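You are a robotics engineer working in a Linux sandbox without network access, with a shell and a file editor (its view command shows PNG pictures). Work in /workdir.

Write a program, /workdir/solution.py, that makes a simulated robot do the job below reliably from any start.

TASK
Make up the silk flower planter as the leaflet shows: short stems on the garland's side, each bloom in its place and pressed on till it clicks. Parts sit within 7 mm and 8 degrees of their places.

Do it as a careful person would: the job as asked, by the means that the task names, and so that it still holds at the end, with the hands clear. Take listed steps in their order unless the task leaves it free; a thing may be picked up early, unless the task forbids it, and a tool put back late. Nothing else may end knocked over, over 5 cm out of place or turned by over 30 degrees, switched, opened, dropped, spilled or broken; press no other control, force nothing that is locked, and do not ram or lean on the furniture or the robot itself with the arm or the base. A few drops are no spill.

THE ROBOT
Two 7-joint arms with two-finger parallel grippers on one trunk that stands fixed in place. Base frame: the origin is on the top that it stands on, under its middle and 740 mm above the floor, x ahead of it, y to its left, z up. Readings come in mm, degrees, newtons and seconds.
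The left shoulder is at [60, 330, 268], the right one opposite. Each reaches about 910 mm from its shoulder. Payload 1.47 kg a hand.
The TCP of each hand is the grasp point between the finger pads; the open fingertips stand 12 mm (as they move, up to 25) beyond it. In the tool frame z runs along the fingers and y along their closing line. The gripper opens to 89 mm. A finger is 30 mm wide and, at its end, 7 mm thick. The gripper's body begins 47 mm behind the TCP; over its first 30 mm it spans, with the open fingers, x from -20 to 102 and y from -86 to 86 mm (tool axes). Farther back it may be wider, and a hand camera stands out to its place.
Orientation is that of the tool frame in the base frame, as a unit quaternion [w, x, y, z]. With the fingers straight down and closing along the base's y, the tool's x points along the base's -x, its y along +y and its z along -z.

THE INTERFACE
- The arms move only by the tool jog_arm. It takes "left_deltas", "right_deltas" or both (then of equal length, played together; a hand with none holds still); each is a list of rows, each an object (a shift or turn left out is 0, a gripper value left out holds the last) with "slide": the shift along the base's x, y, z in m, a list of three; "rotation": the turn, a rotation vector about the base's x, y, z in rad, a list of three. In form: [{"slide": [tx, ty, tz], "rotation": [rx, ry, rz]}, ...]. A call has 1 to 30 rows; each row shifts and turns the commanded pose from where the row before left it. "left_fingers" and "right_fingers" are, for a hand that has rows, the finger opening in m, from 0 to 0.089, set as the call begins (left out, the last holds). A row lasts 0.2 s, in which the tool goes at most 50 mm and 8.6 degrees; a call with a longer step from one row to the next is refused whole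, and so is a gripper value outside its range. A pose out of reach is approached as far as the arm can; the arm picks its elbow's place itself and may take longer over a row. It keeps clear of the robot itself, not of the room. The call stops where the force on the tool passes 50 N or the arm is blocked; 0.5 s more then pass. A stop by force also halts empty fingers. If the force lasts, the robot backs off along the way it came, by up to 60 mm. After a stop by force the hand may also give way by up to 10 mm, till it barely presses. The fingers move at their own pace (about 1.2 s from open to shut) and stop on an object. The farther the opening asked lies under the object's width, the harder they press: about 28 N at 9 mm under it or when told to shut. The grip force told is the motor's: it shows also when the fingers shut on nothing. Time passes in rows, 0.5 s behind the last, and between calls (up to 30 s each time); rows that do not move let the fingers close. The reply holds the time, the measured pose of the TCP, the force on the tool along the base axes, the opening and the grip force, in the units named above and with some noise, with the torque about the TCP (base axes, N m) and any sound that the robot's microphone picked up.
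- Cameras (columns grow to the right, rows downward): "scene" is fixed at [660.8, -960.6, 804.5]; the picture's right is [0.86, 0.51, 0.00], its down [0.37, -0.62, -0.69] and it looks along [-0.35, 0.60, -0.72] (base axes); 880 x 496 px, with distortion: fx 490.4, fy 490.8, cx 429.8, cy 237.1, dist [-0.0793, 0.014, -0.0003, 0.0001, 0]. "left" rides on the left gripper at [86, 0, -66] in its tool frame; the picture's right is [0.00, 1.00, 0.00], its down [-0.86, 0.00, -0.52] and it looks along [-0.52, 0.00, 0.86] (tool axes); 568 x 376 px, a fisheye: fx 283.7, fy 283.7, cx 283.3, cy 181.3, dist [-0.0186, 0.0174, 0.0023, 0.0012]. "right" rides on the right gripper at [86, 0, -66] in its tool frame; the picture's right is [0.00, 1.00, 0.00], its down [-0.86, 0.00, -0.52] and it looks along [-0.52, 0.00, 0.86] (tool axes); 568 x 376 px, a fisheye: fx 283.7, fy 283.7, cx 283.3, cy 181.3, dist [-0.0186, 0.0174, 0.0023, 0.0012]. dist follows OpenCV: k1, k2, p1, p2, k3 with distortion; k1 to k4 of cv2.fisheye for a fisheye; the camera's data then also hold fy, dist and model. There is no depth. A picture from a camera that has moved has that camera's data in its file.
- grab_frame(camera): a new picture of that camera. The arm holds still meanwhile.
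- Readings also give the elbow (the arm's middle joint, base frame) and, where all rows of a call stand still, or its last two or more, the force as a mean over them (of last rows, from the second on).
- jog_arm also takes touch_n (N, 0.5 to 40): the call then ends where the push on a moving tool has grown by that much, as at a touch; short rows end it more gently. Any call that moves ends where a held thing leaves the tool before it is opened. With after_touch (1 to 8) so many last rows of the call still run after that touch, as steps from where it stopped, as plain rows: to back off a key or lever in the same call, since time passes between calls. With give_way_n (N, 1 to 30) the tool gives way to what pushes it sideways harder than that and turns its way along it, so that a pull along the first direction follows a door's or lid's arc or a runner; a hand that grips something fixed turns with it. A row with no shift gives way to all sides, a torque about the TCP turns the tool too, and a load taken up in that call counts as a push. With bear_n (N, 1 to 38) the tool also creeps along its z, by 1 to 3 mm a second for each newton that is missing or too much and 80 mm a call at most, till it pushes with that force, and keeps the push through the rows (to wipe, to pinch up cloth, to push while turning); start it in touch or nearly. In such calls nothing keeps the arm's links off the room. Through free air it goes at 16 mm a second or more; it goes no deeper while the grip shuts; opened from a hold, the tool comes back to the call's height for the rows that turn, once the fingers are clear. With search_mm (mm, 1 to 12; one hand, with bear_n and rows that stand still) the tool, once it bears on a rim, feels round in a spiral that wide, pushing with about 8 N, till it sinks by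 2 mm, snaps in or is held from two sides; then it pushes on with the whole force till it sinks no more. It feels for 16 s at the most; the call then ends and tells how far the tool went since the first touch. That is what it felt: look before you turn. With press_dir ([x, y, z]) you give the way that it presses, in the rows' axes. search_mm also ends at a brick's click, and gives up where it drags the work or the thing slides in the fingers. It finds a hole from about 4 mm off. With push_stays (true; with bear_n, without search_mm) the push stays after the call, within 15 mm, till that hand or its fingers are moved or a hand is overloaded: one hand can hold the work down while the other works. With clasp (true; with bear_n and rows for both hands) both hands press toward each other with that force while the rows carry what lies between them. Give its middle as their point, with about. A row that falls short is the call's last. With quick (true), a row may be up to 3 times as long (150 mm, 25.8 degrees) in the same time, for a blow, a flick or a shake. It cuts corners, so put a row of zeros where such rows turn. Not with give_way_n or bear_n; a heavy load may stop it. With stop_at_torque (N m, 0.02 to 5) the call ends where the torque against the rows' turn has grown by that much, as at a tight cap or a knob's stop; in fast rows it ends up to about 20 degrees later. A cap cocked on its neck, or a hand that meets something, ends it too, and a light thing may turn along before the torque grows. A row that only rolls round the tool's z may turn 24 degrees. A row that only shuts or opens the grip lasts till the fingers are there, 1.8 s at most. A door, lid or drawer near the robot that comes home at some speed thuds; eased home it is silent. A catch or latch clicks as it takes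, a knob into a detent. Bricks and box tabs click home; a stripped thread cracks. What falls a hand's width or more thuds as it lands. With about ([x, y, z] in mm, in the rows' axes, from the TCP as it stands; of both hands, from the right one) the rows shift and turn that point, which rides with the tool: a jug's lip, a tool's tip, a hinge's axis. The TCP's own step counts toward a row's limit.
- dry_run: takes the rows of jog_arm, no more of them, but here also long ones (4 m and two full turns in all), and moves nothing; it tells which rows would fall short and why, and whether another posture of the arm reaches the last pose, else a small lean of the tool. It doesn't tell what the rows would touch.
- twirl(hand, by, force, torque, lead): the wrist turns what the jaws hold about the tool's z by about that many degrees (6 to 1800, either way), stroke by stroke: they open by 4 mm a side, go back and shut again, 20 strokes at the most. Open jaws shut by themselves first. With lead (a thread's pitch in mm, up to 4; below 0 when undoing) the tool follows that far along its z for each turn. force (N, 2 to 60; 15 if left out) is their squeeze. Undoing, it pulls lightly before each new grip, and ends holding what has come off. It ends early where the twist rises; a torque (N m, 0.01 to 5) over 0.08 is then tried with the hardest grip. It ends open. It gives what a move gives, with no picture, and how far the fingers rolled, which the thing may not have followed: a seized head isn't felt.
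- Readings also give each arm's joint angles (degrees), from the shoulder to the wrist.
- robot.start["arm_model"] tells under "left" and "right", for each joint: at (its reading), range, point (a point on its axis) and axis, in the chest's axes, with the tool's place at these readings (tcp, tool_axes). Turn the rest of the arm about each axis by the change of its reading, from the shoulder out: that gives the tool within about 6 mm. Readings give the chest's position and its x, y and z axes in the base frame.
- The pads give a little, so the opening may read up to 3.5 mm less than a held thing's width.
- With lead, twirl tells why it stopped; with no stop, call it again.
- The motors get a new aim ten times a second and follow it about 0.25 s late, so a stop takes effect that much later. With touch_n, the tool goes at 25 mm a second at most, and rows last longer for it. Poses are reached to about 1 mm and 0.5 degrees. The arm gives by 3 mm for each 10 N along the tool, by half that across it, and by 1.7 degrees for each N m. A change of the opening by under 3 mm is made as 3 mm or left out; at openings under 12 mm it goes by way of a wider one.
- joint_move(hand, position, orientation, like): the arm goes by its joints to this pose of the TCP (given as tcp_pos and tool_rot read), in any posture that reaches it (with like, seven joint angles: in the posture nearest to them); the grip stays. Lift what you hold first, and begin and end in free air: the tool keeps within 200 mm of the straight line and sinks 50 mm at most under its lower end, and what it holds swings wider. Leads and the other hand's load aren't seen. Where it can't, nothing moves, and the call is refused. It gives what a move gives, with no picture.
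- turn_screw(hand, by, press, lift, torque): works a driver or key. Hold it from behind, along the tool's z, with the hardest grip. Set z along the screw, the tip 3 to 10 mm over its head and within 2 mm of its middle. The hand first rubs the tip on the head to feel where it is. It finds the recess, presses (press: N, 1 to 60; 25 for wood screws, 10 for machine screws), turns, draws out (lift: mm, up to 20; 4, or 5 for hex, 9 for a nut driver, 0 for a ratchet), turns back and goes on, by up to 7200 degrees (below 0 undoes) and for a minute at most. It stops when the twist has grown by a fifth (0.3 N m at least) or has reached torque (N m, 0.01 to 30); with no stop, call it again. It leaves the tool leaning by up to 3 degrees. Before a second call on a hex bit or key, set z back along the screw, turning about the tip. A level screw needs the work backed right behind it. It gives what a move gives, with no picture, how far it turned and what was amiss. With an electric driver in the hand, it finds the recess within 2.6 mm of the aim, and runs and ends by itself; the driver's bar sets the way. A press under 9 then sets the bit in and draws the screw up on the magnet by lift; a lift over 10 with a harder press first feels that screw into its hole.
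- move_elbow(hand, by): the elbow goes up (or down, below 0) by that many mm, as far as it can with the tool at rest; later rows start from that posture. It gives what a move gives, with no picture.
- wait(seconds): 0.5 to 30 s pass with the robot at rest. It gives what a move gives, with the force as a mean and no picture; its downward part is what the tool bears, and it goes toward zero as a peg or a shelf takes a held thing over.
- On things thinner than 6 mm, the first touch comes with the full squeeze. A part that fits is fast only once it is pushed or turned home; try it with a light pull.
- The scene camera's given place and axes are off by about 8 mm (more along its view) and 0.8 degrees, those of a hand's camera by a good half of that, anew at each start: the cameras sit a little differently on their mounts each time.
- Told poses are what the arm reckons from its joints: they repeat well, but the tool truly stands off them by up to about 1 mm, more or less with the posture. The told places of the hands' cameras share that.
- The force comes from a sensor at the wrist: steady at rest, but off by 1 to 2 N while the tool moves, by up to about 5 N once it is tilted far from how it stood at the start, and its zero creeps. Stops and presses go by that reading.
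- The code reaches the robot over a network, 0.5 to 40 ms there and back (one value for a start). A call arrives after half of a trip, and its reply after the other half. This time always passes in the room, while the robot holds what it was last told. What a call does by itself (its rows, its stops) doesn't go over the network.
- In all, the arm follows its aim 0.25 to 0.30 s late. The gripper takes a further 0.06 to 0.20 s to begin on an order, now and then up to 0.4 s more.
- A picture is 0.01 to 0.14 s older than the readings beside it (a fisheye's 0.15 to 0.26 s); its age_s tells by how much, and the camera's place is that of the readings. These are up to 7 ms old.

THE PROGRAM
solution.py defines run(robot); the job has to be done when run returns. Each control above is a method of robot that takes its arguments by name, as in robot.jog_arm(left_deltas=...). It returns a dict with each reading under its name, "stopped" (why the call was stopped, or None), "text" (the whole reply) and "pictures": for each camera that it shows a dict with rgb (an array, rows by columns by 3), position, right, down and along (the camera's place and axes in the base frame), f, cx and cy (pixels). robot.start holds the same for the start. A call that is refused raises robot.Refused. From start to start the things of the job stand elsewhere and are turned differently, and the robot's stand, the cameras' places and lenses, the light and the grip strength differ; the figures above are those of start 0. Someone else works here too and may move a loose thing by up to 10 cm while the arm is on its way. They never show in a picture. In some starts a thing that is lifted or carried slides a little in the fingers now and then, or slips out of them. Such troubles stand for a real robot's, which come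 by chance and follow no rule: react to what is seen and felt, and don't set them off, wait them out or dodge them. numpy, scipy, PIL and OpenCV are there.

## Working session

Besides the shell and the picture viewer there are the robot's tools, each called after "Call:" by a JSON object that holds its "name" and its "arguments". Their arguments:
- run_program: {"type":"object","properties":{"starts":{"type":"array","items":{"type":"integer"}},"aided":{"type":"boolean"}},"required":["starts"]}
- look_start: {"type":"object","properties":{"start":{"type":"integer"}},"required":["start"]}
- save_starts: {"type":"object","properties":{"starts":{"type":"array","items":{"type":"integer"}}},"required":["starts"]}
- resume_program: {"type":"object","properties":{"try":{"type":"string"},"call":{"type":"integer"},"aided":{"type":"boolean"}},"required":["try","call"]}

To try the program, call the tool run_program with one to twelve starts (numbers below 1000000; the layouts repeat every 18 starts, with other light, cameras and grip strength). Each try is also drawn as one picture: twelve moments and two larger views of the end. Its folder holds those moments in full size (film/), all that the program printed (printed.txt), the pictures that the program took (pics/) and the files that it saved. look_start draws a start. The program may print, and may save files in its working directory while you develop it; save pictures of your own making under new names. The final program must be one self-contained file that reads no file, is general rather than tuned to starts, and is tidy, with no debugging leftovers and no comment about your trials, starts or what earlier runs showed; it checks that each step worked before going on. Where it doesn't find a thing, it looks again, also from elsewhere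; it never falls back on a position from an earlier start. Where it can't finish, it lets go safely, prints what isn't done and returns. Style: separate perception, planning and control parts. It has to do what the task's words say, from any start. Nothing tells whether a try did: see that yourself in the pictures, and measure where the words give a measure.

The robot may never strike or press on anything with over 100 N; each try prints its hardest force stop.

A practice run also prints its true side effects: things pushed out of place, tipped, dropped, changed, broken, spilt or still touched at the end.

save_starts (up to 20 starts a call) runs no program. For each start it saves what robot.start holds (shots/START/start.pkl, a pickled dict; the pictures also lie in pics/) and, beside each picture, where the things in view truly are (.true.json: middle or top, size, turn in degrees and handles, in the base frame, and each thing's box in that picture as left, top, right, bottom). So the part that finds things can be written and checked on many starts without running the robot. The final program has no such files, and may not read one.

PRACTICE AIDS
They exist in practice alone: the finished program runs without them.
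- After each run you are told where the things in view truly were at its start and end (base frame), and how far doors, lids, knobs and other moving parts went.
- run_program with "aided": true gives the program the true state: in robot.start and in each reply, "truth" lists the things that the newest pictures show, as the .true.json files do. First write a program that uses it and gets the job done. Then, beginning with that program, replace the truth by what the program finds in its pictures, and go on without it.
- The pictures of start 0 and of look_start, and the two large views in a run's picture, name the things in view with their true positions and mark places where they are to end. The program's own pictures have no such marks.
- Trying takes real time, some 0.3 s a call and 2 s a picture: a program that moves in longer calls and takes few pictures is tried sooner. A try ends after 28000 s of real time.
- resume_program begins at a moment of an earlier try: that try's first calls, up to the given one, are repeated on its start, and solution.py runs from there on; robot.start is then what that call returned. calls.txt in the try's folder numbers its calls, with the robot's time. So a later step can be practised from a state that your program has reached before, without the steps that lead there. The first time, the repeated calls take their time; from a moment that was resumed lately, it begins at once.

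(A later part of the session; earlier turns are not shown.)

```bash
cd /workdir && cat src/p_grasp.py; cat tmp/spy.py
```

```text
@dataclass
class Hold:
    """A way to grip: the thing as it then lies in the tool frame, the opening to come with and the one to ask."""
    load: object
    opening: float
    squeeze: float
    cost: float

    def tool_poses(self, thing):
        own = self.load.frames()[0].inverse()
        return [frame * own for frame in thing.frames()]

    def reach_down(self):
        """How much of a stem stands out beyond the fingers, toward its foot."""
        return ((np.array([(x, 0, fingertip(7)) for x in (-FINGER_HALF_WIDTH, FINGER_HALF_WIDTH)]) - self.load.foot)
                @ self.load.axis).min()


def holder_holds():
    top = Pose((0, 0, fingertip(56) - 13), turn((0, 1, 0), 180))
    return [[Hold(Crate("holder", top * Pose((offset, 0, -SIZES["holder"][2]))), opening, 46, abs(offset) + 76 - opening)
             for opening in (76, 68)] for offset in (0, -25, 25)]


def stem_holds(kind, slants):
    """Stems are held in a corner of the pads, under the leaves or else over them. Above 0, the slant turns the foot
    toward the camera. The bite is how far the corner reaches past the stem."""
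    spans = {76: 0, 64: 8, 90: 12, 103: 25} if kind == "long" else {52: 0, 108: 70}
    families = []
    for top, slant in itertools.product(spans, slants):
        axis, inward = turn((0, 1, 0), slant) @ -UP, np.sign(slant) * turn((0, 1, 0), slant)[:, 0]
        corner = np.array([-FINGER_HALF_WIDTH * np.sign(inward[0] + 1e-9 * slant), 0, fingertip(7)])
        families.append([])
        for bite, opening in itertools.product((10, 8, 6, 4.5, 3.3), (26, 17)):
            along = top - min(bite * abs(axis[2] / axis[0]), 14) if abs(slant) <= 90 else top - 22
            cost = spans[top] + 10 * slants.index(slant) + 200 / bite - 20 + 1.5 * (26 - opening)
            families[-1].append(Hold(Part(kind, corner + bite * inward - along * axis, axis), opening, 0, cost))
    return families


def bloom_holds(kind):
    """Blooms are held by their waist near a corner of the pads, with the socket slanted toward the camera."""
    families = []
    for slant in (30, 37, 22, 44, 12):
        axis = turn((0, 1, 0), slant) @ -UP
        families.append([])
        for inset, opening in itertools.product((11, 7), (62, 53)):
            point = np.array([inset - FINGER_HALF_WIDTH, 0, fingertip(BLOOM_WIDTH) - inset])
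            cost = abs(slant - 30) + 3 * (11 - inset) + 1.5 * (62 - opening)
            families[-1].append(Hold(Part(kind, point - BLOOM_WAIST * axis, axis), opening, 35, cost))
    return families


def holds(kind, mounting):
    """Families of holds that turn the arm alike, the best first."""
    if kind == "holder":
        families = holder_holds()
    elif kind in BLOOMS:
        families = bloom_holds(kind)
    else:
        families = stem_holds(kind, (45, 55, 36, 65) if mounting else (90, -90, 70, -115, 45, -135))
    return sorted((sorted(family, key=lambda hold: hold.cost) for family in families), key=lambda family: family[0].cost)


@dataclass
class Visit:
    """Straight moves at a thing or its place. The open fingers go between goal and aside; the load goes between
    goal, above and aloft. The posture is that in which the arm begins them."""
    goal: Pose
    aside: Pose
    above: Pose
    aloft: Pose
    cost: float
    posture: np.ndarray = None

    def path(self, picking):
        return [self.aside, self.goal, self.above, self.aloft][::1 if picking else -1]


@dataclass
class Transfer:
    hand: str
    hold: Hold
    thing: object
    place: object
    pick: Visit
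    put: Visit
    mounting: bool

    @property
    def cost(self):
        return self.hold.cost + self.pick.cost + self.put.cost


HOVER = 65.0
LEAST_GAP, GOOD_GAP, TABLE_GAP = 2.0, 12.0, 1.2


def sweep(room, spheres, poses, shifts):
    """For straight ways that begin at the poses, the gap of each sphere at each step."""
    centres = carried(spheres, np.array([pose.R for pose in poses]), np.array([pose.p for pose in poses]))
    return clearance(room, centres + np.multiply.outer(np.linspace(0, 1, 6), shifts)[:, :, None], spheres[:, 3])


def tightness(gaps):
    """The cost of sweeps; infinite where they come too near."""
    least = gaps.min(0)
    return np.where(least.min(1) > LEAST_GAP, 1.5 * norm(np.maximum(GOOD_GAP - least, 0)), np.inf)


def ways_out(room, spheres, poses, ways):
    """For each pose, the shift along the best of its ways that leads into free air, and its cost."""
    shifts = HOVER * unit([np.broadcast_to(way, (len(poses), 3)) for way in ways])
    sweeps = [sweep(room, spheres, poses, shift) for shift in shifts]
    costs = np.array([tightness(gaps) + 2 * np.maximum(TRAVEL_GAP - gaps[-1].min(1), 0) + 2 * k for k, gaps in enumerate(sweeps)])
    return shifts[costs.argmin(0), np.arange(len(poses))], costs.min(0)


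def free_goals(room, spheres, goals):
    centres = carried(spheres, np.array([goal.R for goal in goals]), np.array([goal.p for goal in goals]))
    above = np.flatnonzero((centres[..., 2] - spheres[:, 3]).min(1) > TABLE_GAP)
    return [goals[k] for k, gap in zip(above, clearance(room, centres[above], spheres[:, 3]).min(1)) if gap > LEAST_GAP]


def visits(room, hold, thing, rise):
    """The visits at which the gripper stays clear of the room (less the table). The load is free so high above."""
    spheres = hand_spheres(hold.opening)
    goals = free_goals(room, spheres, hold.tool_poses(thing))
    if not goals:
        return []
    back, aboves = -np.array([goal.R[:, 2] for goal in goals]), [goal.shifted(rise * UP) for goal in goals]
    if thing.kind in STEM_LENGTH:
        ways = [level(back), level(back) + 0.2 * UP] if thing.lean < 45 else [UP, back + UP]
    else:
        ways = [UP] if thing.kind == "holder" else [back, thing.axis, level(back) + 0.3 * UP]
    asides, open_costs = ways_out(room, spheres, goals, ways)
    loaded = np.vstack([hand_spheres(hold.squeeze + 9), hold.load.spheres()])
    alofts, load_costs = ways_out(room, loaded, aboves, [UP, back + UP, level(back) + 0.3 * UP])
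    costs = open_costs + 0.5 * load_costs
    if thing.kind in STEM_LENGTH and thing.lean > 45:
        costs += 60 * np.abs([goal.R[2, 1] for goal in goals])
    return [Visit(goal, goal.shifted(aside), above, above.shifted(aloft), cost)
            for goal, aside, above, aloft, cost in zip(goals, asides, aboves, alofts, costs) if np.isfinite(cost)]


def best_visit(space, here, options, picking):
    """The visit that the arm can make most easily, with its posture; None if it can make none."""
    if not options:
        return None
    options = sorted(options, key=lambda visit: visit.cost)[::len(options) // 25 + 1]
    index, q, slack = postures(space, [visit.path(picking)[0] for visit in options], max(6, 72 // len(options)), here)
    costs = np.array([options[k].cost for k in index]) + 0.5 * strain(q) + 0.08 * effort(q, here) + np.maximum(15 - slack, 0)
    for k in np.argsort(costs)[:12]:
        if follow(space, q[k], options[index[k]].path(picking)[1:]) is not None:
            return replace(options[index[k]], cost=costs[k], posture=q[k])
    return None


def sunk(thing):
    """How far a thing has to rise to be out of the planter or a hole, or off a stem's pin."""
    if thing.kind == "holder":
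        return SIZES["planter"][2] - PLANTER_FLOOR if thing.seated else 15.0
    if thing.kind in STEM_LENGTH:
        tops = np.array([SIZES["block"][2], SIZES["holder"][2] + PLANTER_FLOOR]) - thing.foot[2]
        return tops[int(thing.foot[2] > 15)] if thing.lean < 45 else 20.0
    return PIN + 1


def drop_point(hold, place):
    """Where the load is let go: a stem goes as far down as the fingers allow, and sinks the rest."""
    if place.kind not in STEM_LENGTH:
        return place
    if place.lean < 45:
        return place.placed(Pose(max(HOLE_DEPTH + 3.5 - hold.reach_down(), 0) * UP))
    spheres = hand_spheres(hold.opening)
    lowest = max((pose.out(spheres[:, :3])[:, 2] - spheres[:, 3]).min() for pose in hold.tool_poses(place))
    return place.placed(Pose(max(2.5 - lowest, 0.5) * UP))


def put_visits(room, hold, place):
    drop = drop_point(hold, place)
    return visits(room, hold, drop, sunk(drop) + 14)


def plan_transfer(space, here, room, thing, place, mounting=True):
    """The best way for this arm to take the thing to the place; None if there is none."""
    best = None
    for family in holds(thing.kind, mounting):
        if best and family[0].cost > best.cost - 25:
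            break
        options = []
        for hold in family:
            if len(options) == 3:
                break
            picks = visits(room, hold, thing, sunk(thing) + 14)
            puts = put_visits(room, hold, place) if picks else []
            if puts:
                options.append((hold.cost + min(v.cost for v in picks) + min(v.cost for v in puts), hold, picks, puts))
        for _, hold, picks, puts in sorted(options, key=lambda option: option[0])[:2]:
            pick = best_visit(space, here, picks, picking=True)
            put = pick and best_visit(space, pick.posture, puts, picking=False)
            if put:
                plan = Transfer(space.arm.hand, hold, thing, place, pick, put, mounting)
                best = min(best or plan, plan, key=lambda plan: plan.cost)
                break
    return best


@dataclass
class Entry:
    """The holder leaning into the planter by one corner, which lies toward its end and its side."""
    goal: Pose
    corner: np.ndarray
    end: np.ndarray
    side: np.ndarray
    DIP, PLAY, STANDOFF = 7.0, 2.0, 5.0

    def leans(self):
        """Corner down, long edge down, and level."""
        roll = turn(np.cross(UP, self.side), 12)
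        return turn(np.cross(UP, self.end), 4) @ roll, roll, np.eye(3)

    def first_offset(self):
        return (SIZES["planter"][2] - PLANTER_FLOOR - self.DIP) * UP - self.STANDOFF * (self.end + self.side)

    def pose(self, lean, offset):
        return self.goal.turned(lean, self.corner).shifted(offset)


def best_entry(space, here, goal, holder):
    """The corner that leaves the gripper most room; the goal is the tool's pose when the holder is seated."""
    options = []
    for signs in itertools.product((1, -1), repeat=2):
        corner = holder.pose.out(np.array([*signs, 0]) * SIZES["holder"] / 2)
        entry = Entry(goal, corner, *(sign * axis for sign, axis in zip(signs, holder.pose.R.T)))
        pose = entry.pose(entry.leans()[0], entry.first_offset())
        path = follow(space, here, [pose])
        if path is not None:
            options.append((space.tool_gap(pose.p[None], pose.R[None])[0] - 0.1 * strain(path[-1])[0], entry))
    if not options:
        raise Trouble("the arm can't lean the holder into the planter")
    return max(options, key=lambda option: option[0])[1]


def covering(part, others):
    """The stems that lie across a part."""
    line = part.at(np.linspace(0, part.length, 40))
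    above = []
    for stem in others:
        if stem is not part and stem.is_stem:
            points = stem.at(np.linspace(0, stem.length, 60))
            over = (cdist(level(line), level(points)) < (5 if part.is_stem else 18)) & (points[:, 2] > line[:, 2:] + 2)
            above += [stem] * bool(over.any())
    return above


def resting_places(scene, thing, shoulder):
    """Places on bare table at which a thing could be set down, the handiest for an arm first."""
    spots = scene.table.points(45.0).reshape(-1, 3)
    spots = spots[scene.table.holds(spots, 110) & (np.abs(norm(spots - level(shoulder)) - 440) < 230) & (spots[:, 0] > 100)]
    room, options = scene.room([thing]) + scene.fixtures, []
    for spot in spots[clearance(room, spots + 15 * UP, 0.0) > 40]:
        outward = bearing(spot - shoulder)
        cost = 0.1 * abs(norm(spot - level(shoulder)) - 470) + 0.08 * norm(spot - thing.middle)
        if thing.kind in BLOOMS:
            options.append((cost, Part(thing.kind, spot, UP)))
        for yaw in range(-180, 180, 45) if thing.kind not in BLOOMS else []:
            if thing.kind == "holder":
                options.append((cost, Crate("holder", upright(spot, outward + yaw))))
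            else:
                axis = unit(heading(outward + 180 + yaw) + 18 / (thing.length - 42) * UP)
                options.append((cost + 0.2 * max(abs(yaw) - 60, 0), Part(thing.kind, spot - level(axis) * thing.length / 2 + 3 * UP, axis)))
    places = []
    for _, place in sorted(options, key=lambda option: option[0]):
        spheres = place.spheres()
        if clearance(room, spheres[:, :3], spheres[:, 3]).min() > 28 and all(norm(place.middle - seen.middle) > 40 for seen in places):
            bare, other = votes(shown(scene.views, level(spheres[:, :3]), scene.walls()), TABLE, PALE)
            if (bare > other).mean() > 0.9:
                places.append(place)
                if len(places) == 8:
                    break
    return places


class Planner:
    """Chooses the arm, the thing and the way. The stations map each hand, the likelier first, to its space and joints."""
    EASY, HARD = 85.0, 150.0

    def __init__(self, scene, stations):
        self.scene, self.stations = scene, stations

    def transfer(self, hand, thing, place, mounting, without=()):
        room = self.scene.room([thing, *without])
        space, here = self.stations[hand]
        if norm(thing.middle - space.arm.shoulder) > 950 or norm(place.middle - space.arm.shoulder) > 950:
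            return None
        return plan_transfer(space.among(room + [TABLE_TOP]), here, room, thing, place, mounting)

    def direct(self, things, place, without=()):
        """The best way to bring one of the things to the place. A change of arms counts against it."""
        best, least = None, np.inf
        for number, hand in enumerate(self.stations):
            for thing in things if least > self.EASY + 40 * number else []:
                plan = self.transfer(hand, thing, place, True, without)
                if plan and plan.cost + 35 * number < least:
                    best, least = plan, plan.cost + 35 * number
                if least < self.EASY:
                    break
        return best

    def aside(self, thing, place=None):
        """A way to set a thing down where it is free, and from where it can be brought to the place, if one is given."""
        shoulders = [space.arm.shoulder for space, _ in self.stations.values()]
        shoulder = min(shoulders, key=lambda p: norm(p - (place or thing).middle))
        for spot in resting_places(self.scene, thing, shoulder):
            plans = [plan for hand in self.stations if (plan := self.transfer(hand, thing, spot, False))]
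            onward = plans and place and self.direct([spot], place, [thing])
            if plans and (not place or onward and onward.cost < self.HARD):
                return min(plans, key=lambda plan: plan.cost)
        return None

    def next_move(self, kind, place):
        """A transfer to the place or else one that prepares it: of a part to a handier spot, or out of the way."""
        things = [thing for thing in self.scene.things() if thing.kind == kind and (thing in self.scene.loose or kind == "holder")]
        free = [thing for thing in things if kind == "holder" or not covering(thing, self.scene.loose)]
        plan = self.direct(free, place)
        if plan and plan.cost < self.HARD:
            return plan
        for thing in free:
            detour = self.aside(thing, place)
            if detour and (not plan or detour.pick.cost < plan.pick.cost - 15):
                return detour
        if plan:
            return plan
        for thing in things:
            neighbours = [part for part in self.scene.loose if part is not thing and norm(part.middle - thing.middle) < 190]
            for part in sorted(neighbours, key=lambda part: cdist(part.probes(), thing.probes()).min()):
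                detour = not covering(part, self.scene.loose) and self.aside(part)
                if detour:
                    return detour
        raise Trouble(f"no way is found to bring {name(place)} to its place")




# ---------------------------------------------------------------- dev only
import time, traceback, pickle
np.set_printoptions(suppress=True, precision=1, linewidth=200)
LOG = []; MOVES = []; FEELS = []
def say(*a):
    _print(f"[{SPY.n:3d} {SPY.t:4.0f}s c{time.process_time():3.0f}]", *a, file=OUT)
import io, builtins
OUT = io.StringIO(); _print = builtins.print; SAID = []
def print(*a): SAID.append(' '.join(map(str, a)))
def tpart(t):
    ax = heading(t['yaw']) * np.sin(np.radians(t['tilt'])) + UP * np.cos(np.radians(t['tilt']))
    kind = t['name'].split()[0]; p = Part(kind, np.zeros(3), ax); c = np.array(t['centre'], float)
    if p.is_stem and t['tilt'] > 45: c = c + 3 * UP
    p.foot = c - ax * p.length / 2
    return p
def vs(thing):
    T = SPY.truth
    if not T: return ''
    if isinstance(thing, Crate):
        ts = [t for t in T if thing.kind in t['name'] and ('leaflet' in t['name']) == (thing.kind == 'leaflet')]
        if not ts: return 'no truth'
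        t = ts[0]
        return f"err {thing.middle - t['centre']} yaw {(bearing(thing.pose.R[:, 0]) - t['yaw'] + 90) % 180 - 90:.2f} tilt {angle_between(thing.pose.R[:, 2], UP):.1f}/{t.get('tilt')}"
    ts = [t for t in T if t['name'].endswith('stem' if thing.is_stem else 'bloom')]
    if not ts: return 'no truth'
    c = thing.at(thing.length / 2)
    q = min((tpart(t) for t in ts), key=lambda q: norm(q.at(q.length / 2) - c))
    return f"err mid {c - q.at(q.length / 2)} foot {thing.foot - q.foot} tip {thing.tip - q.tip} lean {thing.lean:.1f}/{q.lean:.0f}"
class Spy:
    def __init__(s, r):
        s.r = r; s.start = r.start; s.Refused = r.Refused; s.truth = r.start.get('truth'); s.n = 0; s.d = r.start; s.t = 0; s.verbose = False; s.pics = 0
    def note(s, k, ok):
        load = s.job.rig.loads[k['hand']]
        MOVES.append(dict(n=s.n, hand=k['hand'], ok=ok, like=k['like'], q={h: s.d[h + '_joint angles'] for h in HANDS}, load=load and dump(load), width=s.d[k['hand'] + '_grip_width']))
    def __getattr__(s, n):
        def f(**k):
            try: d = getattr(s.r, n)(**k)
            except s.Refused as e:
                say('REFUSED', n, str(e)[:60], np.round(k.get('like', 0)), np.array(s.d[k['hand'] + '_joint angles'])); s.note(k, False); raise
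            if n == 'joint_move': s.note(k, True)
            s.d = {**s.d, **d}; s.n += 1; s.t = d.get('time_s', s.t)
            if n == 'grab_frame':
                s.truth = d.get('truth'); s.last = d['pictures'][k['camera']]; s.pics += 1
            if n == 'joint_move':
                dv = np.abs(np.array(d[k['hand'] + '_joint angles']) - k['like']).max()
                if dv > 25: say('dev', round(dv), np.round(k['like']), d[k['hand'] + '_joint angles'])
            heard = [l for l in d.get('text', '').splitlines() if 'heard' in l]
            if n == 'jog_arm' and (s.verbose or d.get('stopped') or heard):
                h = 'left' if 'left_deltas' in k else 'right'
                say('   jog', len(k[h + '_deltas']), np.array(d[h + '_tcp_pos']), 'F', np.array(d[h + '_force']), 'w', d[h + '_grip_width'], d[h + '_grip_force'], (d.get('stopped') or '')[:70], heard or '')
            elif d.get('stopped') or heard: say('  ', n, d.get('stopped'), heard)
            return d
        return f
def wrap(cls, name, after=None, before=None):
    orig = getattr(cls, name)
    def f(self, *a, **k):
        if before: before(self, *a, **k)
        r = orig(self, *a, **k)
        if after: after(self, r, *a, **k)
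        return r
    setattr(cls, name, f)
def _photo(rig, v, cam):
    pic = dict(SPY.last); pic['rgb'] = cv2.imencode('.jpg', np.asarray(pic['rgb']), [1, 97])[1]
    v.number = len(LOG)
    LOG.append(dict(cam=cam, tag=traceback.extract_stack()[-4].name, n=SPY.n, pic=pic, truth=SPY.truth, corr=rig.cameras[cam].correction.copy(),
                    load=rig.loads.get(cam) and dump(rig.loads[cam]), state={k: x for k, x in rig.state.items() if k not in ('pictures', 'truth')}))
def dump(t):
    return (t.kind, t.pose.p, t.pose.R) if isinstance(t, Crate) else (t.kind, t.foot, t.axis)
wrap(Rig, 'photo', _photo)
EVENTS = []
def event(what, scene, **k):
    EVENTS.append(dict(what=what, n=SPY.n, pics=len(LOG), crates=[dump(c) for c in scene.crates.values()], loose=[dump(p) for p in scene.loose],
                       mounted={key: dump(p) for key, p in scene.mounted.items()}, **k))
def _stock(sc, r, views):
    event('stock', sc, views=[v.number for v in views])
    say('stock', len(views), 'views; unseen', sc.unseen(), '|', ' '.join(f"{t.kind}{t.middle.round().astype(int).tolist()}".replace(' ', '') for t in sc.things()))
wrap(Scene, 'take_stock', _stock)
wrap(Job, 'calibrate', lambda j, r, v: say('calib', j.hand, j.rig.cameras[j.hand].correction.round(2).tolist(), j.hand in j.calibrated))
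wrap(Job, 'find_garland', lambda j, r: say('garland', j.scene.garland_known, round(bearing(j.scene.holder.pose.R[:, 0]))))
def plan_text(p):
    return f"{p.hand} {p.thing.kind} {p.thing.middle} -> {p.place.middle} mount {p.mounting} cost {p.hold.cost:.0f}+{p.pick.cost:.0f}+{p.put.cost:.0f} open {p.hold.opening}"
wrap(Planner, 'next_move', lambda s, p, *a: say('PLAN', plan_text(p)), lambda s, kind, place: event('plan', s.scene, kind=kind, place=dump(place)))
wrap(Scene, 'restudy', lambda s, r, t, v: say('restudy', r.kind, 'moved', r.middle - t.middle, vs(r)), lambda s, t, v: event('restudy', s, thing=dump(t), views=[x.number for x in v]))
wrap(Scene, 'restudy_holder', lambda s, r, v: say('holder', vs(s.holder)))
wrap(Scene, 'restudy_stem', lambda s, r, h, v: say('stem', h, vs(s.standing(h, stem_for(h)))), lambda s, h, v: event('restudy_stem', s, hole=h, views=[x.number for x in v]))
wrap(Job, 'check_stem', lambda j, r, h, v: say('stem stands', h, vs(j.scene.standing(h, stem_for(h)))), lambda j, h, v: event('check_stem', j.scene, hole=h))
wrap(Job, 'pick', lambda j, p, *a: say('picked', plan_text(p), 'w', j.rig.opening(j.hand)))
def _pre(j, v): j._was = j.rig.loads[j.hand]
def _post(j, r, v):
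    now = j.rig.loads[j.hand]
    d = f"dfoot {now.foot - j._was.foot} dang {angle_between(now.axis, j._was.axis):.1f}" if isinstance(now, Part) else f"d {now.pose.p - j._was.pose.p} {now.pose.gap(j._was.pose)[1]:.1f}"
    say('load', d, '|', vs(now.placed(v.tool)))
wrap(Job, 'check_load', _post, _pre)
def _feel(rig, r, hand, goal, touch, creep=0):
    P = rig.pose(hand); FEELS.append((SPY.n, bool(rig.state['stopped']), P.p - goal.p, np.degrees(Rotation.from_matrix(P.R @ goal.R.T).as_rotvec())))
wrap(Rig, 'feel', _feel)
def _on(j, *a, **k): SPY.verbose = True
def _off(j, *a, **k): SPY.verbose = False
wrap(Job, 'probe', None, _on); wrap(Job, 'enter_planter', None, _on); wrap(Job, 'let_go', None, _off); wrap(Job, 'recover', None, _off); wrap(Job, 'grip', _off, _on)
_init = Trouble.__init__
def _trouble(self, *a):
    _init(self, *a); say('TROUBLE', a[0], [f.name for f in traceback.extract_stack()[-6:-1] if f.name != 'f'])
Trouble.__init__ = _trouble
Job.MOST_TROUBLES = 3
def run(robot):
    global SPY
    SPY = Spy(robot); job = SPY.job = Job(SPY)
    try: job.run()
    except Exception as e:
        traceback.print_exc(file=OUT); SAID.append('CRASH ' + repr(e))
    say('end; pictures', SPY.pics)
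    open('log.txt', 'w').write(OUT.getvalue()); _print(' | '.join(SAID)[-420:])
    t = job.scene.table
    pickle.dump(dict(log=LOG, events=EVENTS, moves=MOVES, feels=FEELS, model=robot.start['arm_model'], table=(t.frame.p, t.frame.R, t.low, t.high), truth=[]), open('data.pkl', 'wb'))
```

```bash
cd /workdir && cat src/c_view.py src/f_scene.py
```

```text
# ======================================================================================
# Perception
# ======================================================================================

class Camera:
    """What is learnt about a camera: its place on the tool, how it sits off that, and how the table looks to it."""

    def __init__(self):
        self.mount = None
        self.correction = np.zeros(6)
        self.table_tints = []


def tints(rgb):
    """Lightness, blueness and greenness on a logarithmic scale."""
    r, g, b = np.moveaxis(np.log(rgb + 6), -1, 0)
    return np.stack([g, b - r, g - (r + b) / 2], -1)


def table_tint(tint):
    """The tint of the table: the commonest one among the bluest pixels."""
    lit = tint[tint[:, 0] > np.percentile(tint[:, 0], 90) - 1.0]
    usual = np.median(lit[lit[:, 1] > np.percentile(lit[:, 1], 92) - 0.1], 0)
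    for _ in range(3):
        usual = np.median(lit[np.abs(lit[:, 1] - usual[1]) < 0.09], 0)
    return usual


def colour_classes(tint, near_robot):
    """The class of each pixel, from its tint less the table's."""
    light, blue, green = np.moveaxis(tint, -1, 0)
    rules = [((green > 0.15) & (green > -0.85 * blue), GREEN), ((green > 0.15) & (green > -0.42 * blue), OLIVE),
             ((green < -0.18) & (blue < green), RED), (green < -0.18, PURPLE),
             ((blue < -0.75) & (green > 0.33 + 0.17 * np.maximum(blue, -1.3)), YELLOW),
             (light < np.where(near_robot, -1.1, -1.8), 0),
             (blue < -0.57 + 0.35 * np.clip(light, -0.3, 0.35), WOOD), (blue < -0.15, WHITE)]
    return np.select(*zip(*rules), TABLE).astype(np.uint8)


def with_stems(classes, ground_classes, contrast):
    """Stems blur into their ground: thin lines count as green if they are olive, or darker and greener than it."""
    broad = cv2.morphologyEx((classes == OLIVE).astype(np.uint8), cv2.MORPH_OPEN, np.ones((7, 7)))
    olive = (classes == OLIVE) & (cv2.dilate(broad, np.ones((3, 3))) == 0)
    dark = (contrast[..., 0] < -0.25) & (contrast[..., 2] > 0.06) & (ground_classes & BACKGROUND > 0)
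    return np.where(olive | dark & (classes & (BACKGROUND | YELLOW) > 0), GREEN, classes).astype(np.uint8)


class View:
    """One picture with its camera and the spheres that stand for the robot and its load, which are blanked out.

    A hand's picture also has the pose of its tool and the spheres of its gripper."""

    def __init__(self, picture, camera, robot_spheres, tool=None, gripper=None):
        self.rgb = np.asarray(picture["rgb"], np.float32)
        self.size = np.array(self.rgb.shape[1::-1])
        self.focal = np.array([picture["f"], picture.get("fy", picture["f"])])
        self.centre = np.array([picture["cx"], picture["cy"]])
        self.lens = np.array([*picture.get("dist", ()), 0, 0, 0, 0, 0], float)
        self.fisheye = picture.get("model") == "fisheye"
        axes = np.column_stack([picture["right"], picture["down"], picture["along"]])
        self.told = Pose(picture["position"], Rotation.from_matrix(axes).as_matrix())
        if tool is not None:
            camera.mount = tool.into(self.told.p) if camera.mount is None else camera.mount
            self.told = Pose(tool.out(camera.mount), self.told.R)
        self.camera, self.robot_spheres, self.tool, self.gripper = camera, robot_spheres, tool, gripper
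        smooth = cv2.GaussianBlur(self.rgb, (0, 0), 0.7)
        self.tint, self.ground_tint = tints(smooth), tints(cv2.morphologyEx(smooth, cv2.MORPH_CLOSE, np.ones((9, 9))))
        self.renew()

    def renew(self):
        """Take in what is now known about the camera."""
        self.pose = self.told.nudged(self.camera.correction)
        self.hidden = self.covered(self.robot_spheres) | (self.rgb.max(-1) < 3)
        if len(self.camera.table_tints) < 7:
            self.camera.table_tints.append(table_tint(self.tint[~self.hidden][::9]))
        usual = np.percentile(self.camera.table_tints, 60, axis=0)
        near_robot = cv2.dilate(self.hidden.astype(np.uint8), np.ones((41, 41))) > 0
        classes = [colour_classes(tint - usual.astype(np.float32), near_robot) for tint in (self.tint, self.ground_tint)]
        self.classes = with_stems(*classes, self.tint - self.ground_tint) * ~self.hidden

    def bare(self):
        """The same picture for what is at the fingers, where nothing but the gripper can be in the way."""
        view = copy.copy(self)
        view.robot_spheres = self.gripper
        view.renew()
        return view

    def _bent(self, angle):
        """The distance from the picture's middle, in focal lengths, of rays at this angle to the camera's axis."""
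        k = self.lens
        if self.fisheye:
            return angle * np.polyval([k[3], k[2], k[1], k[0], 1], np.minimum(angle, 1.4) ** 2)
        slope = np.tan(np.minimum(angle, 1.3))
        return slope * np.polyval([k[4], k[1], k[0], 1], np.minimum(slope, 1.5) ** 2)

    def pixels(self, points, pose=None):
        local = (pose or self.pose).into(points)
        aside = np.maximum(np.hypot(local[..., 0], local[..., 1]), 1e-9)
        scale = self._bent(np.arctan2(aside, local[..., 2])) / aside
        return local[..., :2] * scale[..., None] * self.focal + self.centre

    def on_level(self, pixels, height, pose=None):
        """Where the rays of these pixels meet a level plane."""
        pose = pose or self.pose
        flat = (np.asarray(pixels, float) - self.centre) / self.focal
        angles = np.linspace(0, 1.3, 400)
        angle = np.interp(norm(flat), self._bent(angles), angles)[..., None]
        rays = np.concatenate([unit(flat) * np.sin(angle), np.cos(angle)], -1) @ pose.R.T
        return pose.p + rays * ((height - pose.p[2]) / np.minimum(rays[..., 2], -1e-3))[..., None]

    def read(self, image, pixels):
        """The nearest values of an image as large as the picture; 0 outside."""
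        x, y = np.rint(pixels[..., 0]).astype(int), np.rint(pixels[..., 1]).astype(int)
        inside = (x >= 0) & (y >= 0) & (x < self.size[0]) & (y < self.size[1])
        return image[y * inside, x * inside] * inside

    def colours(self, pixels):
        """Colours between the pixels, for a table of places."""
        return cv2.remap(self.rgb, pixels.astype(np.float32), None, cv2.INTER_LINEAR)

    def covered(self, spheres):
        """The pixels that these spheres hide."""
        offsets, radii = spheres[:, :3] - self.pose.p, spheres[:, 3]
        distances = norm(offsets)
        ahead = (distances > radii + 12) & (offsets @ self.pose.R[:, 2] > 0.1 * distances)
        offsets, radii = offsets[ahead], radii[ahead] / np.sqrt(1 - (radii / distances)[ahead] ** 2)
        across = unit(np.cross(offsets, self.pose.R[:, 0]))
        sides = np.stack([across, np.cross(unit(offsets), across)], 1) * radii[:, None, None]
        rims = self.pixels(self.pose.p + offsets[:, None] + heading(np.arange(0, 360, 30.0))[:, :2] @ sides)
        mask = np.zeros(self.rgb.shape[:2], np.uint8)
        for rim in np.rint(np.clip(rims, -3000, 3000)).astype(np.int32):
            cv2.fillConvexPoly(mask, rim, 1)
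        return mask > 0

    def behind(self, points, walls):
        """Which points lie behind one of the boxes."""
        reach = 1 - 1.5 / norm(points - self.pose.p)
        return np.any([wall.crossed(self.pose.p, points) < reach for wall in walls] + [reach > 1], 0)


@dataclass
class Table:
    """The frame has its x along the wall and its y toward it. The top spans low to high; the wall is at high y."""
    frame: Pose
    low: np.ndarray
    high: np.ndarray

    def holds(self, points, margin=0.0):
        local = self.frame.into(points)[..., :2]
        return np.all((local > self.low + margin) & (local < self.high - margin), -1)

    def wall(self, doubt=45.0):
        return Box(self.frame, (-2000, self.high[1] - doubt, -300), (2000, 2000, 1500))

    def points(self, step, heights=(0.0,)):
        return self.frame.out(grid(*(np.arange(low, high, step) for low, high in zip(self.low, self.high)), heights))


def find_table(view):
    """The table's top, from the straight edges of its colour. The wall stands at the nearer edge ahead."""
    blue = cv2.morphologyEx((view.classes == TABLE).astype(np.uint8), cv2.MORPH_OPEN, np.ones((7, 7)))
    patches = [c[:, 0] for c in cv2.findContours(blue, cv2.RETR_EXTERNAL, cv2.CHAIN_APPROX_NONE)[0]
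               if cv2.contourArea(c) > 1500]
    if not patches:
        raise Trouble("the table is not in the picture")
    pixels = np.vstack(patches)
    points = view.on_level(pixels, 0.0)
    true_edge = np.all((pixels > 3) & (pixels < view.size - 4), 1)
    yaws = np.arange(0, 360, 0.5)
    reach = points @ heading(yaws).T
    extent = np.percentile(reach, 98, axis=0)
    support = (np.abs(reach[true_edge] - extent) < 10).sum(0)
    sides = np.argmax(support.reshape(4, -1).sum(0)) + np.arange(4) * len(yaws) // 4
    wall = min((k for k in sides if heading(yaws[k])[0] > 0.3), key=lambda k: extent[k])
    frame = upright((0, 0, 0), yaws[wall] - 90)
    low, high = np.percentile(frame.into(points)[:, :2], [1, 99], axis=0)
    return Table(frame, low, np.array([high[0], extent[wall]]))


@dataclass
class Scene:
    """What is known of the things on the table. Mounted parts are kept by (hole, kind), in the holder's frame."""
    table: Table
    fixtures: list
    crates: dict = field(default_factory=dict)
    loose: list = field(default_factory=list)
    mounted: dict = field(default_factory=dict)
    views: list = field(default_factory=list)
    garland_known: bool = False

    @property
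    def holder(self):
        return self.crates["holder"]

    @property
    def seated(self):
        return "holder" in self.crates and self.holder.seated

    def things(self):
        return [*self.crates.values(), *self.loose, *(self.standing(*key) for key in self.mounted)]

    def room(self, without=()):
        """The solids that stand on the table, and the wall."""
        return [self.table.wall()] + [solid for thing in self.things() if thing not in without for solid in thing.solids()]

    def walls(self, without=None):
        return [wall for crate in self.crates.values() if crate is not without for wall in crate.walls()]

    def ground(self, point):
        """The height of the top under a point."""
        boxes = [crate.box for kind, crate in self.crates.items() if kind in ("block", "board", "holder")]
        tops = [box.bounds[1][2] for box in boxes if box.distance(np.array([*point[:2], box.pose.p[2]])) < 0]
        return max(tops, default=0.0)

    def standing(self, hole, kind):
        return self.mounted[hole, kind].placed(self.holder.pose)

    def place(self, hole, kind):
        """Where a part belongs."""
        if kind == "holder":
            return Crate(kind, self.crates["planter"].pose.shifted(PLANTER_FLOOR * UP))
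        if kind in STEM_LENGTH:
            return Part(kind, self.holder.pose.out(HOLES[hole] - HOLE_DEPTH * UP), UP)
        return Part(kind, self.standing(hole, stem_for(hole)).tip - (PIN + 1) * UP, UP)

    def open_steps(self):
        """For each of the leaflet's steps that isn't done, the parts still wanted, by hole."""
        steps = [{hole: kind for hole, kind in step.items() if not ((hole, kind) in self.mounted or kind == "holder" and self.seated)}
                 for step in STEPS]
        return [step for step in steps if step]

    def wanted(self):
        return Counter(kind for step in self.open_steps() for kind in step.values() if kind != "holder")

    def unseen(self):
        """The kinds of things that should be on the table and have not been found."""
        crates = [kind for kind in ("holder", "planter", "leaflet", "block", "board") if kind not in self.crates]
        return crates + list((self.wanted() - Counter(part.kind for part in self.loose)).elements())

    def add(self, thing):
        if isinstance(thing, Crate):
            self.crates[thing.kind] = thing
        else:
            self.loose.append(thing)

    def remove(self, thing):
        if isinstance(thing, Crate):
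            del self.crates[thing.kind]
        else:
            self.loose.remove(thing)

    def mount(self, hole, part):
        self.mounted[hole, part.kind] = part.placed(self.holder.pose.inverse())

    def take_stock(self, views):
        """Find everything afresh in pictures of the whole table."""
        self.views = views
        self._find_crates(views)
        if self.seated:
            for hole, kind in list(self.mounted):
                if presence(self.standing(hole, kind), views, self.walls()) < -0.2:
                    del self.mounted[hole, kind]
        standing = [solid for key in self.mounted for solid in self.standing(*key).solids()] if self.seated else []
        hull = Hull(views, self.table, self.crates.values(), self.fixtures + standing)
        self.loose = []
        for part in find_stems(hull) + [bloom for kind in BLOOMS for bloom in find_blooms(hull, kind)]:
            if not self._adopt(part) and sum(part.kind == known.kind for known in self.loose) < self.wanted()[part.kind]:
                self.loose.append(part)

    def _find_crates(self, views):
        holder = find_holder(views, self.table, PLANTER_FLOOR if self.seated else 0.0)
        if holder and self.garland_known:
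            holder = self.holder.placed(self.holder.motion_to(holder))
        self.crates = {"holder": holder} if holder else {"holder": self.holder} if self.garland_known else {}
        for kind in ("leaflet", "planter", "block", "board"):
            if kind == "planter" and self.seated:
                crate = holder and Crate(kind, upright(level(holder.pose.p), bearing(holder.pose.R[:, 0])))
            else:
                crate = find_crate(kind, views, self.table, [known.box for known in self.crates.values()])
            if crate:
                self.crates[kind] = fit_rim(crate, views) if kind == "planter" else crate

    def _adopt(self, part):
        """Count a stem as mounted if it stands where one of its kind is wanted."""
        holes = [hole for step in self.open_steps() for hole, kind in step.items() if kind == part.kind]
        for hole in holes if part.is_stem and self.garland_known else []:
            if norm(part.foot - self.place(hole, part.kind).foot) < 5 and part.lean < 5:
                self.mount(hole, part)
                return True
        return False

    def confirm(self, views, near, reach=260.0):
        """Make sure that the things near a point are still where they were seen."""
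        for thing in self.things():
            if norm(thing.middle - near) < reach and thing.kind != "leaflet":
                if presence(thing, views, self.walls(thing)) < (0 if isinstance(thing, Crate) else -0.3):
                    raise Trouble(f"{name(thing)} is no longer where it was seen")

    def restudy(self, thing, views):
        """Place a loose thing anew by close pictures."""
        walls = self.walls(thing)
        if thing.kind == "holder":
            seen, count = fit_holes(thing, views, reach=12, doubt=(10, 10, 3, 1, 1, 5))
            sure = count >= 3
        elif thing.is_stem:
            seen, share, _ = best_stem(thing.middle, thing.axis, views, walls, [thing.kind])
            sure = share > 0.3
        else:
            seen, share = study_bloom(thing, views, walls, self.ground(thing.middle))
            sure = share > 0.3
        if not sure:
            raise Trouble(f"{name(thing)} is not made out from close by")
        self.remove(thing)
        self.add(seen)
        return seen

    def restudy_holder(self, views):
        """Place the seated holder anew by its empty holes."""
        holder, count = fit_holes(self.holder, views, reach=9, doubt=(3, 3, 1, 0.05, 0.05, 1))
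        if count < 2:
            raise Trouble("the holder's holes are not where they were seen")
        self.crates["holder"] = holder

    def restudy_stem(self, hole, views):
        """Place a mounted stem anew; it may lean a little in its hole."""
        stem = self.standing(hole, stem_for(hole))
        stem, share = fit(stem, views, self.walls(), (3, 3, 1.5, 1.5, 1.5, 1e-3), Pose(stem.at(HOLE_DEPTH)), reaches=(8, 4, 2))
        if share < 0.25:
            raise Trouble(f"the stem in hole {hole} is not where it was seen")
        self.mount(hole, stem)

    def turn_to_garland(self, views):
        """Set the holder's -y on the garland's side, if the views tell which that is."""
        planter = Crate("planter", self.holder.placed(self.holder.motion_to(self.crates["planter"])).pose)
        front, back = garland_shares(planter, views, self.walls(self.crates["planter"]))
        self.garland_known = max(np.nan_to_num([front, back])) > 0.05
        if np.nan_to_num(back) > np.nan_to_num(front):
            self.crates["holder"] = Crate("holder", self.holder.frames()[1])


def stem_for(hole):
    return "long" if hole % 2 else "short"


def name(thing):
    return f"the {thing.kind}" + (" stem" if thing.kind in STEM_LENGTH else " bloom" if thing.kind in BLOOMS else "")


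def find_holder(views, table, floor):
    """The holder by its outline and then by its holes, which also tell how high it stands."""
    holder = find_crate("holder", views, table, floor=floor, least=0.6)
    if holder is None:
        return None
    placed, count = fit_holes(holder, views, reach=14, doubt=(10, 10, 10, 2, 2, 5))
    if count < 8:
        return holder
    for height in (0.0, PLANTER_FLOOR):
        if abs(placed.pose.p[2] - height) < 4 and angle_between(placed.pose.R[:, 2], UP) < 3:
            return fit_holes(Crate("holder", upright(level(placed.pose.p) + height * UP, bearing(placed.pose.R[:, 0]))), views)[0]
    return placed
```

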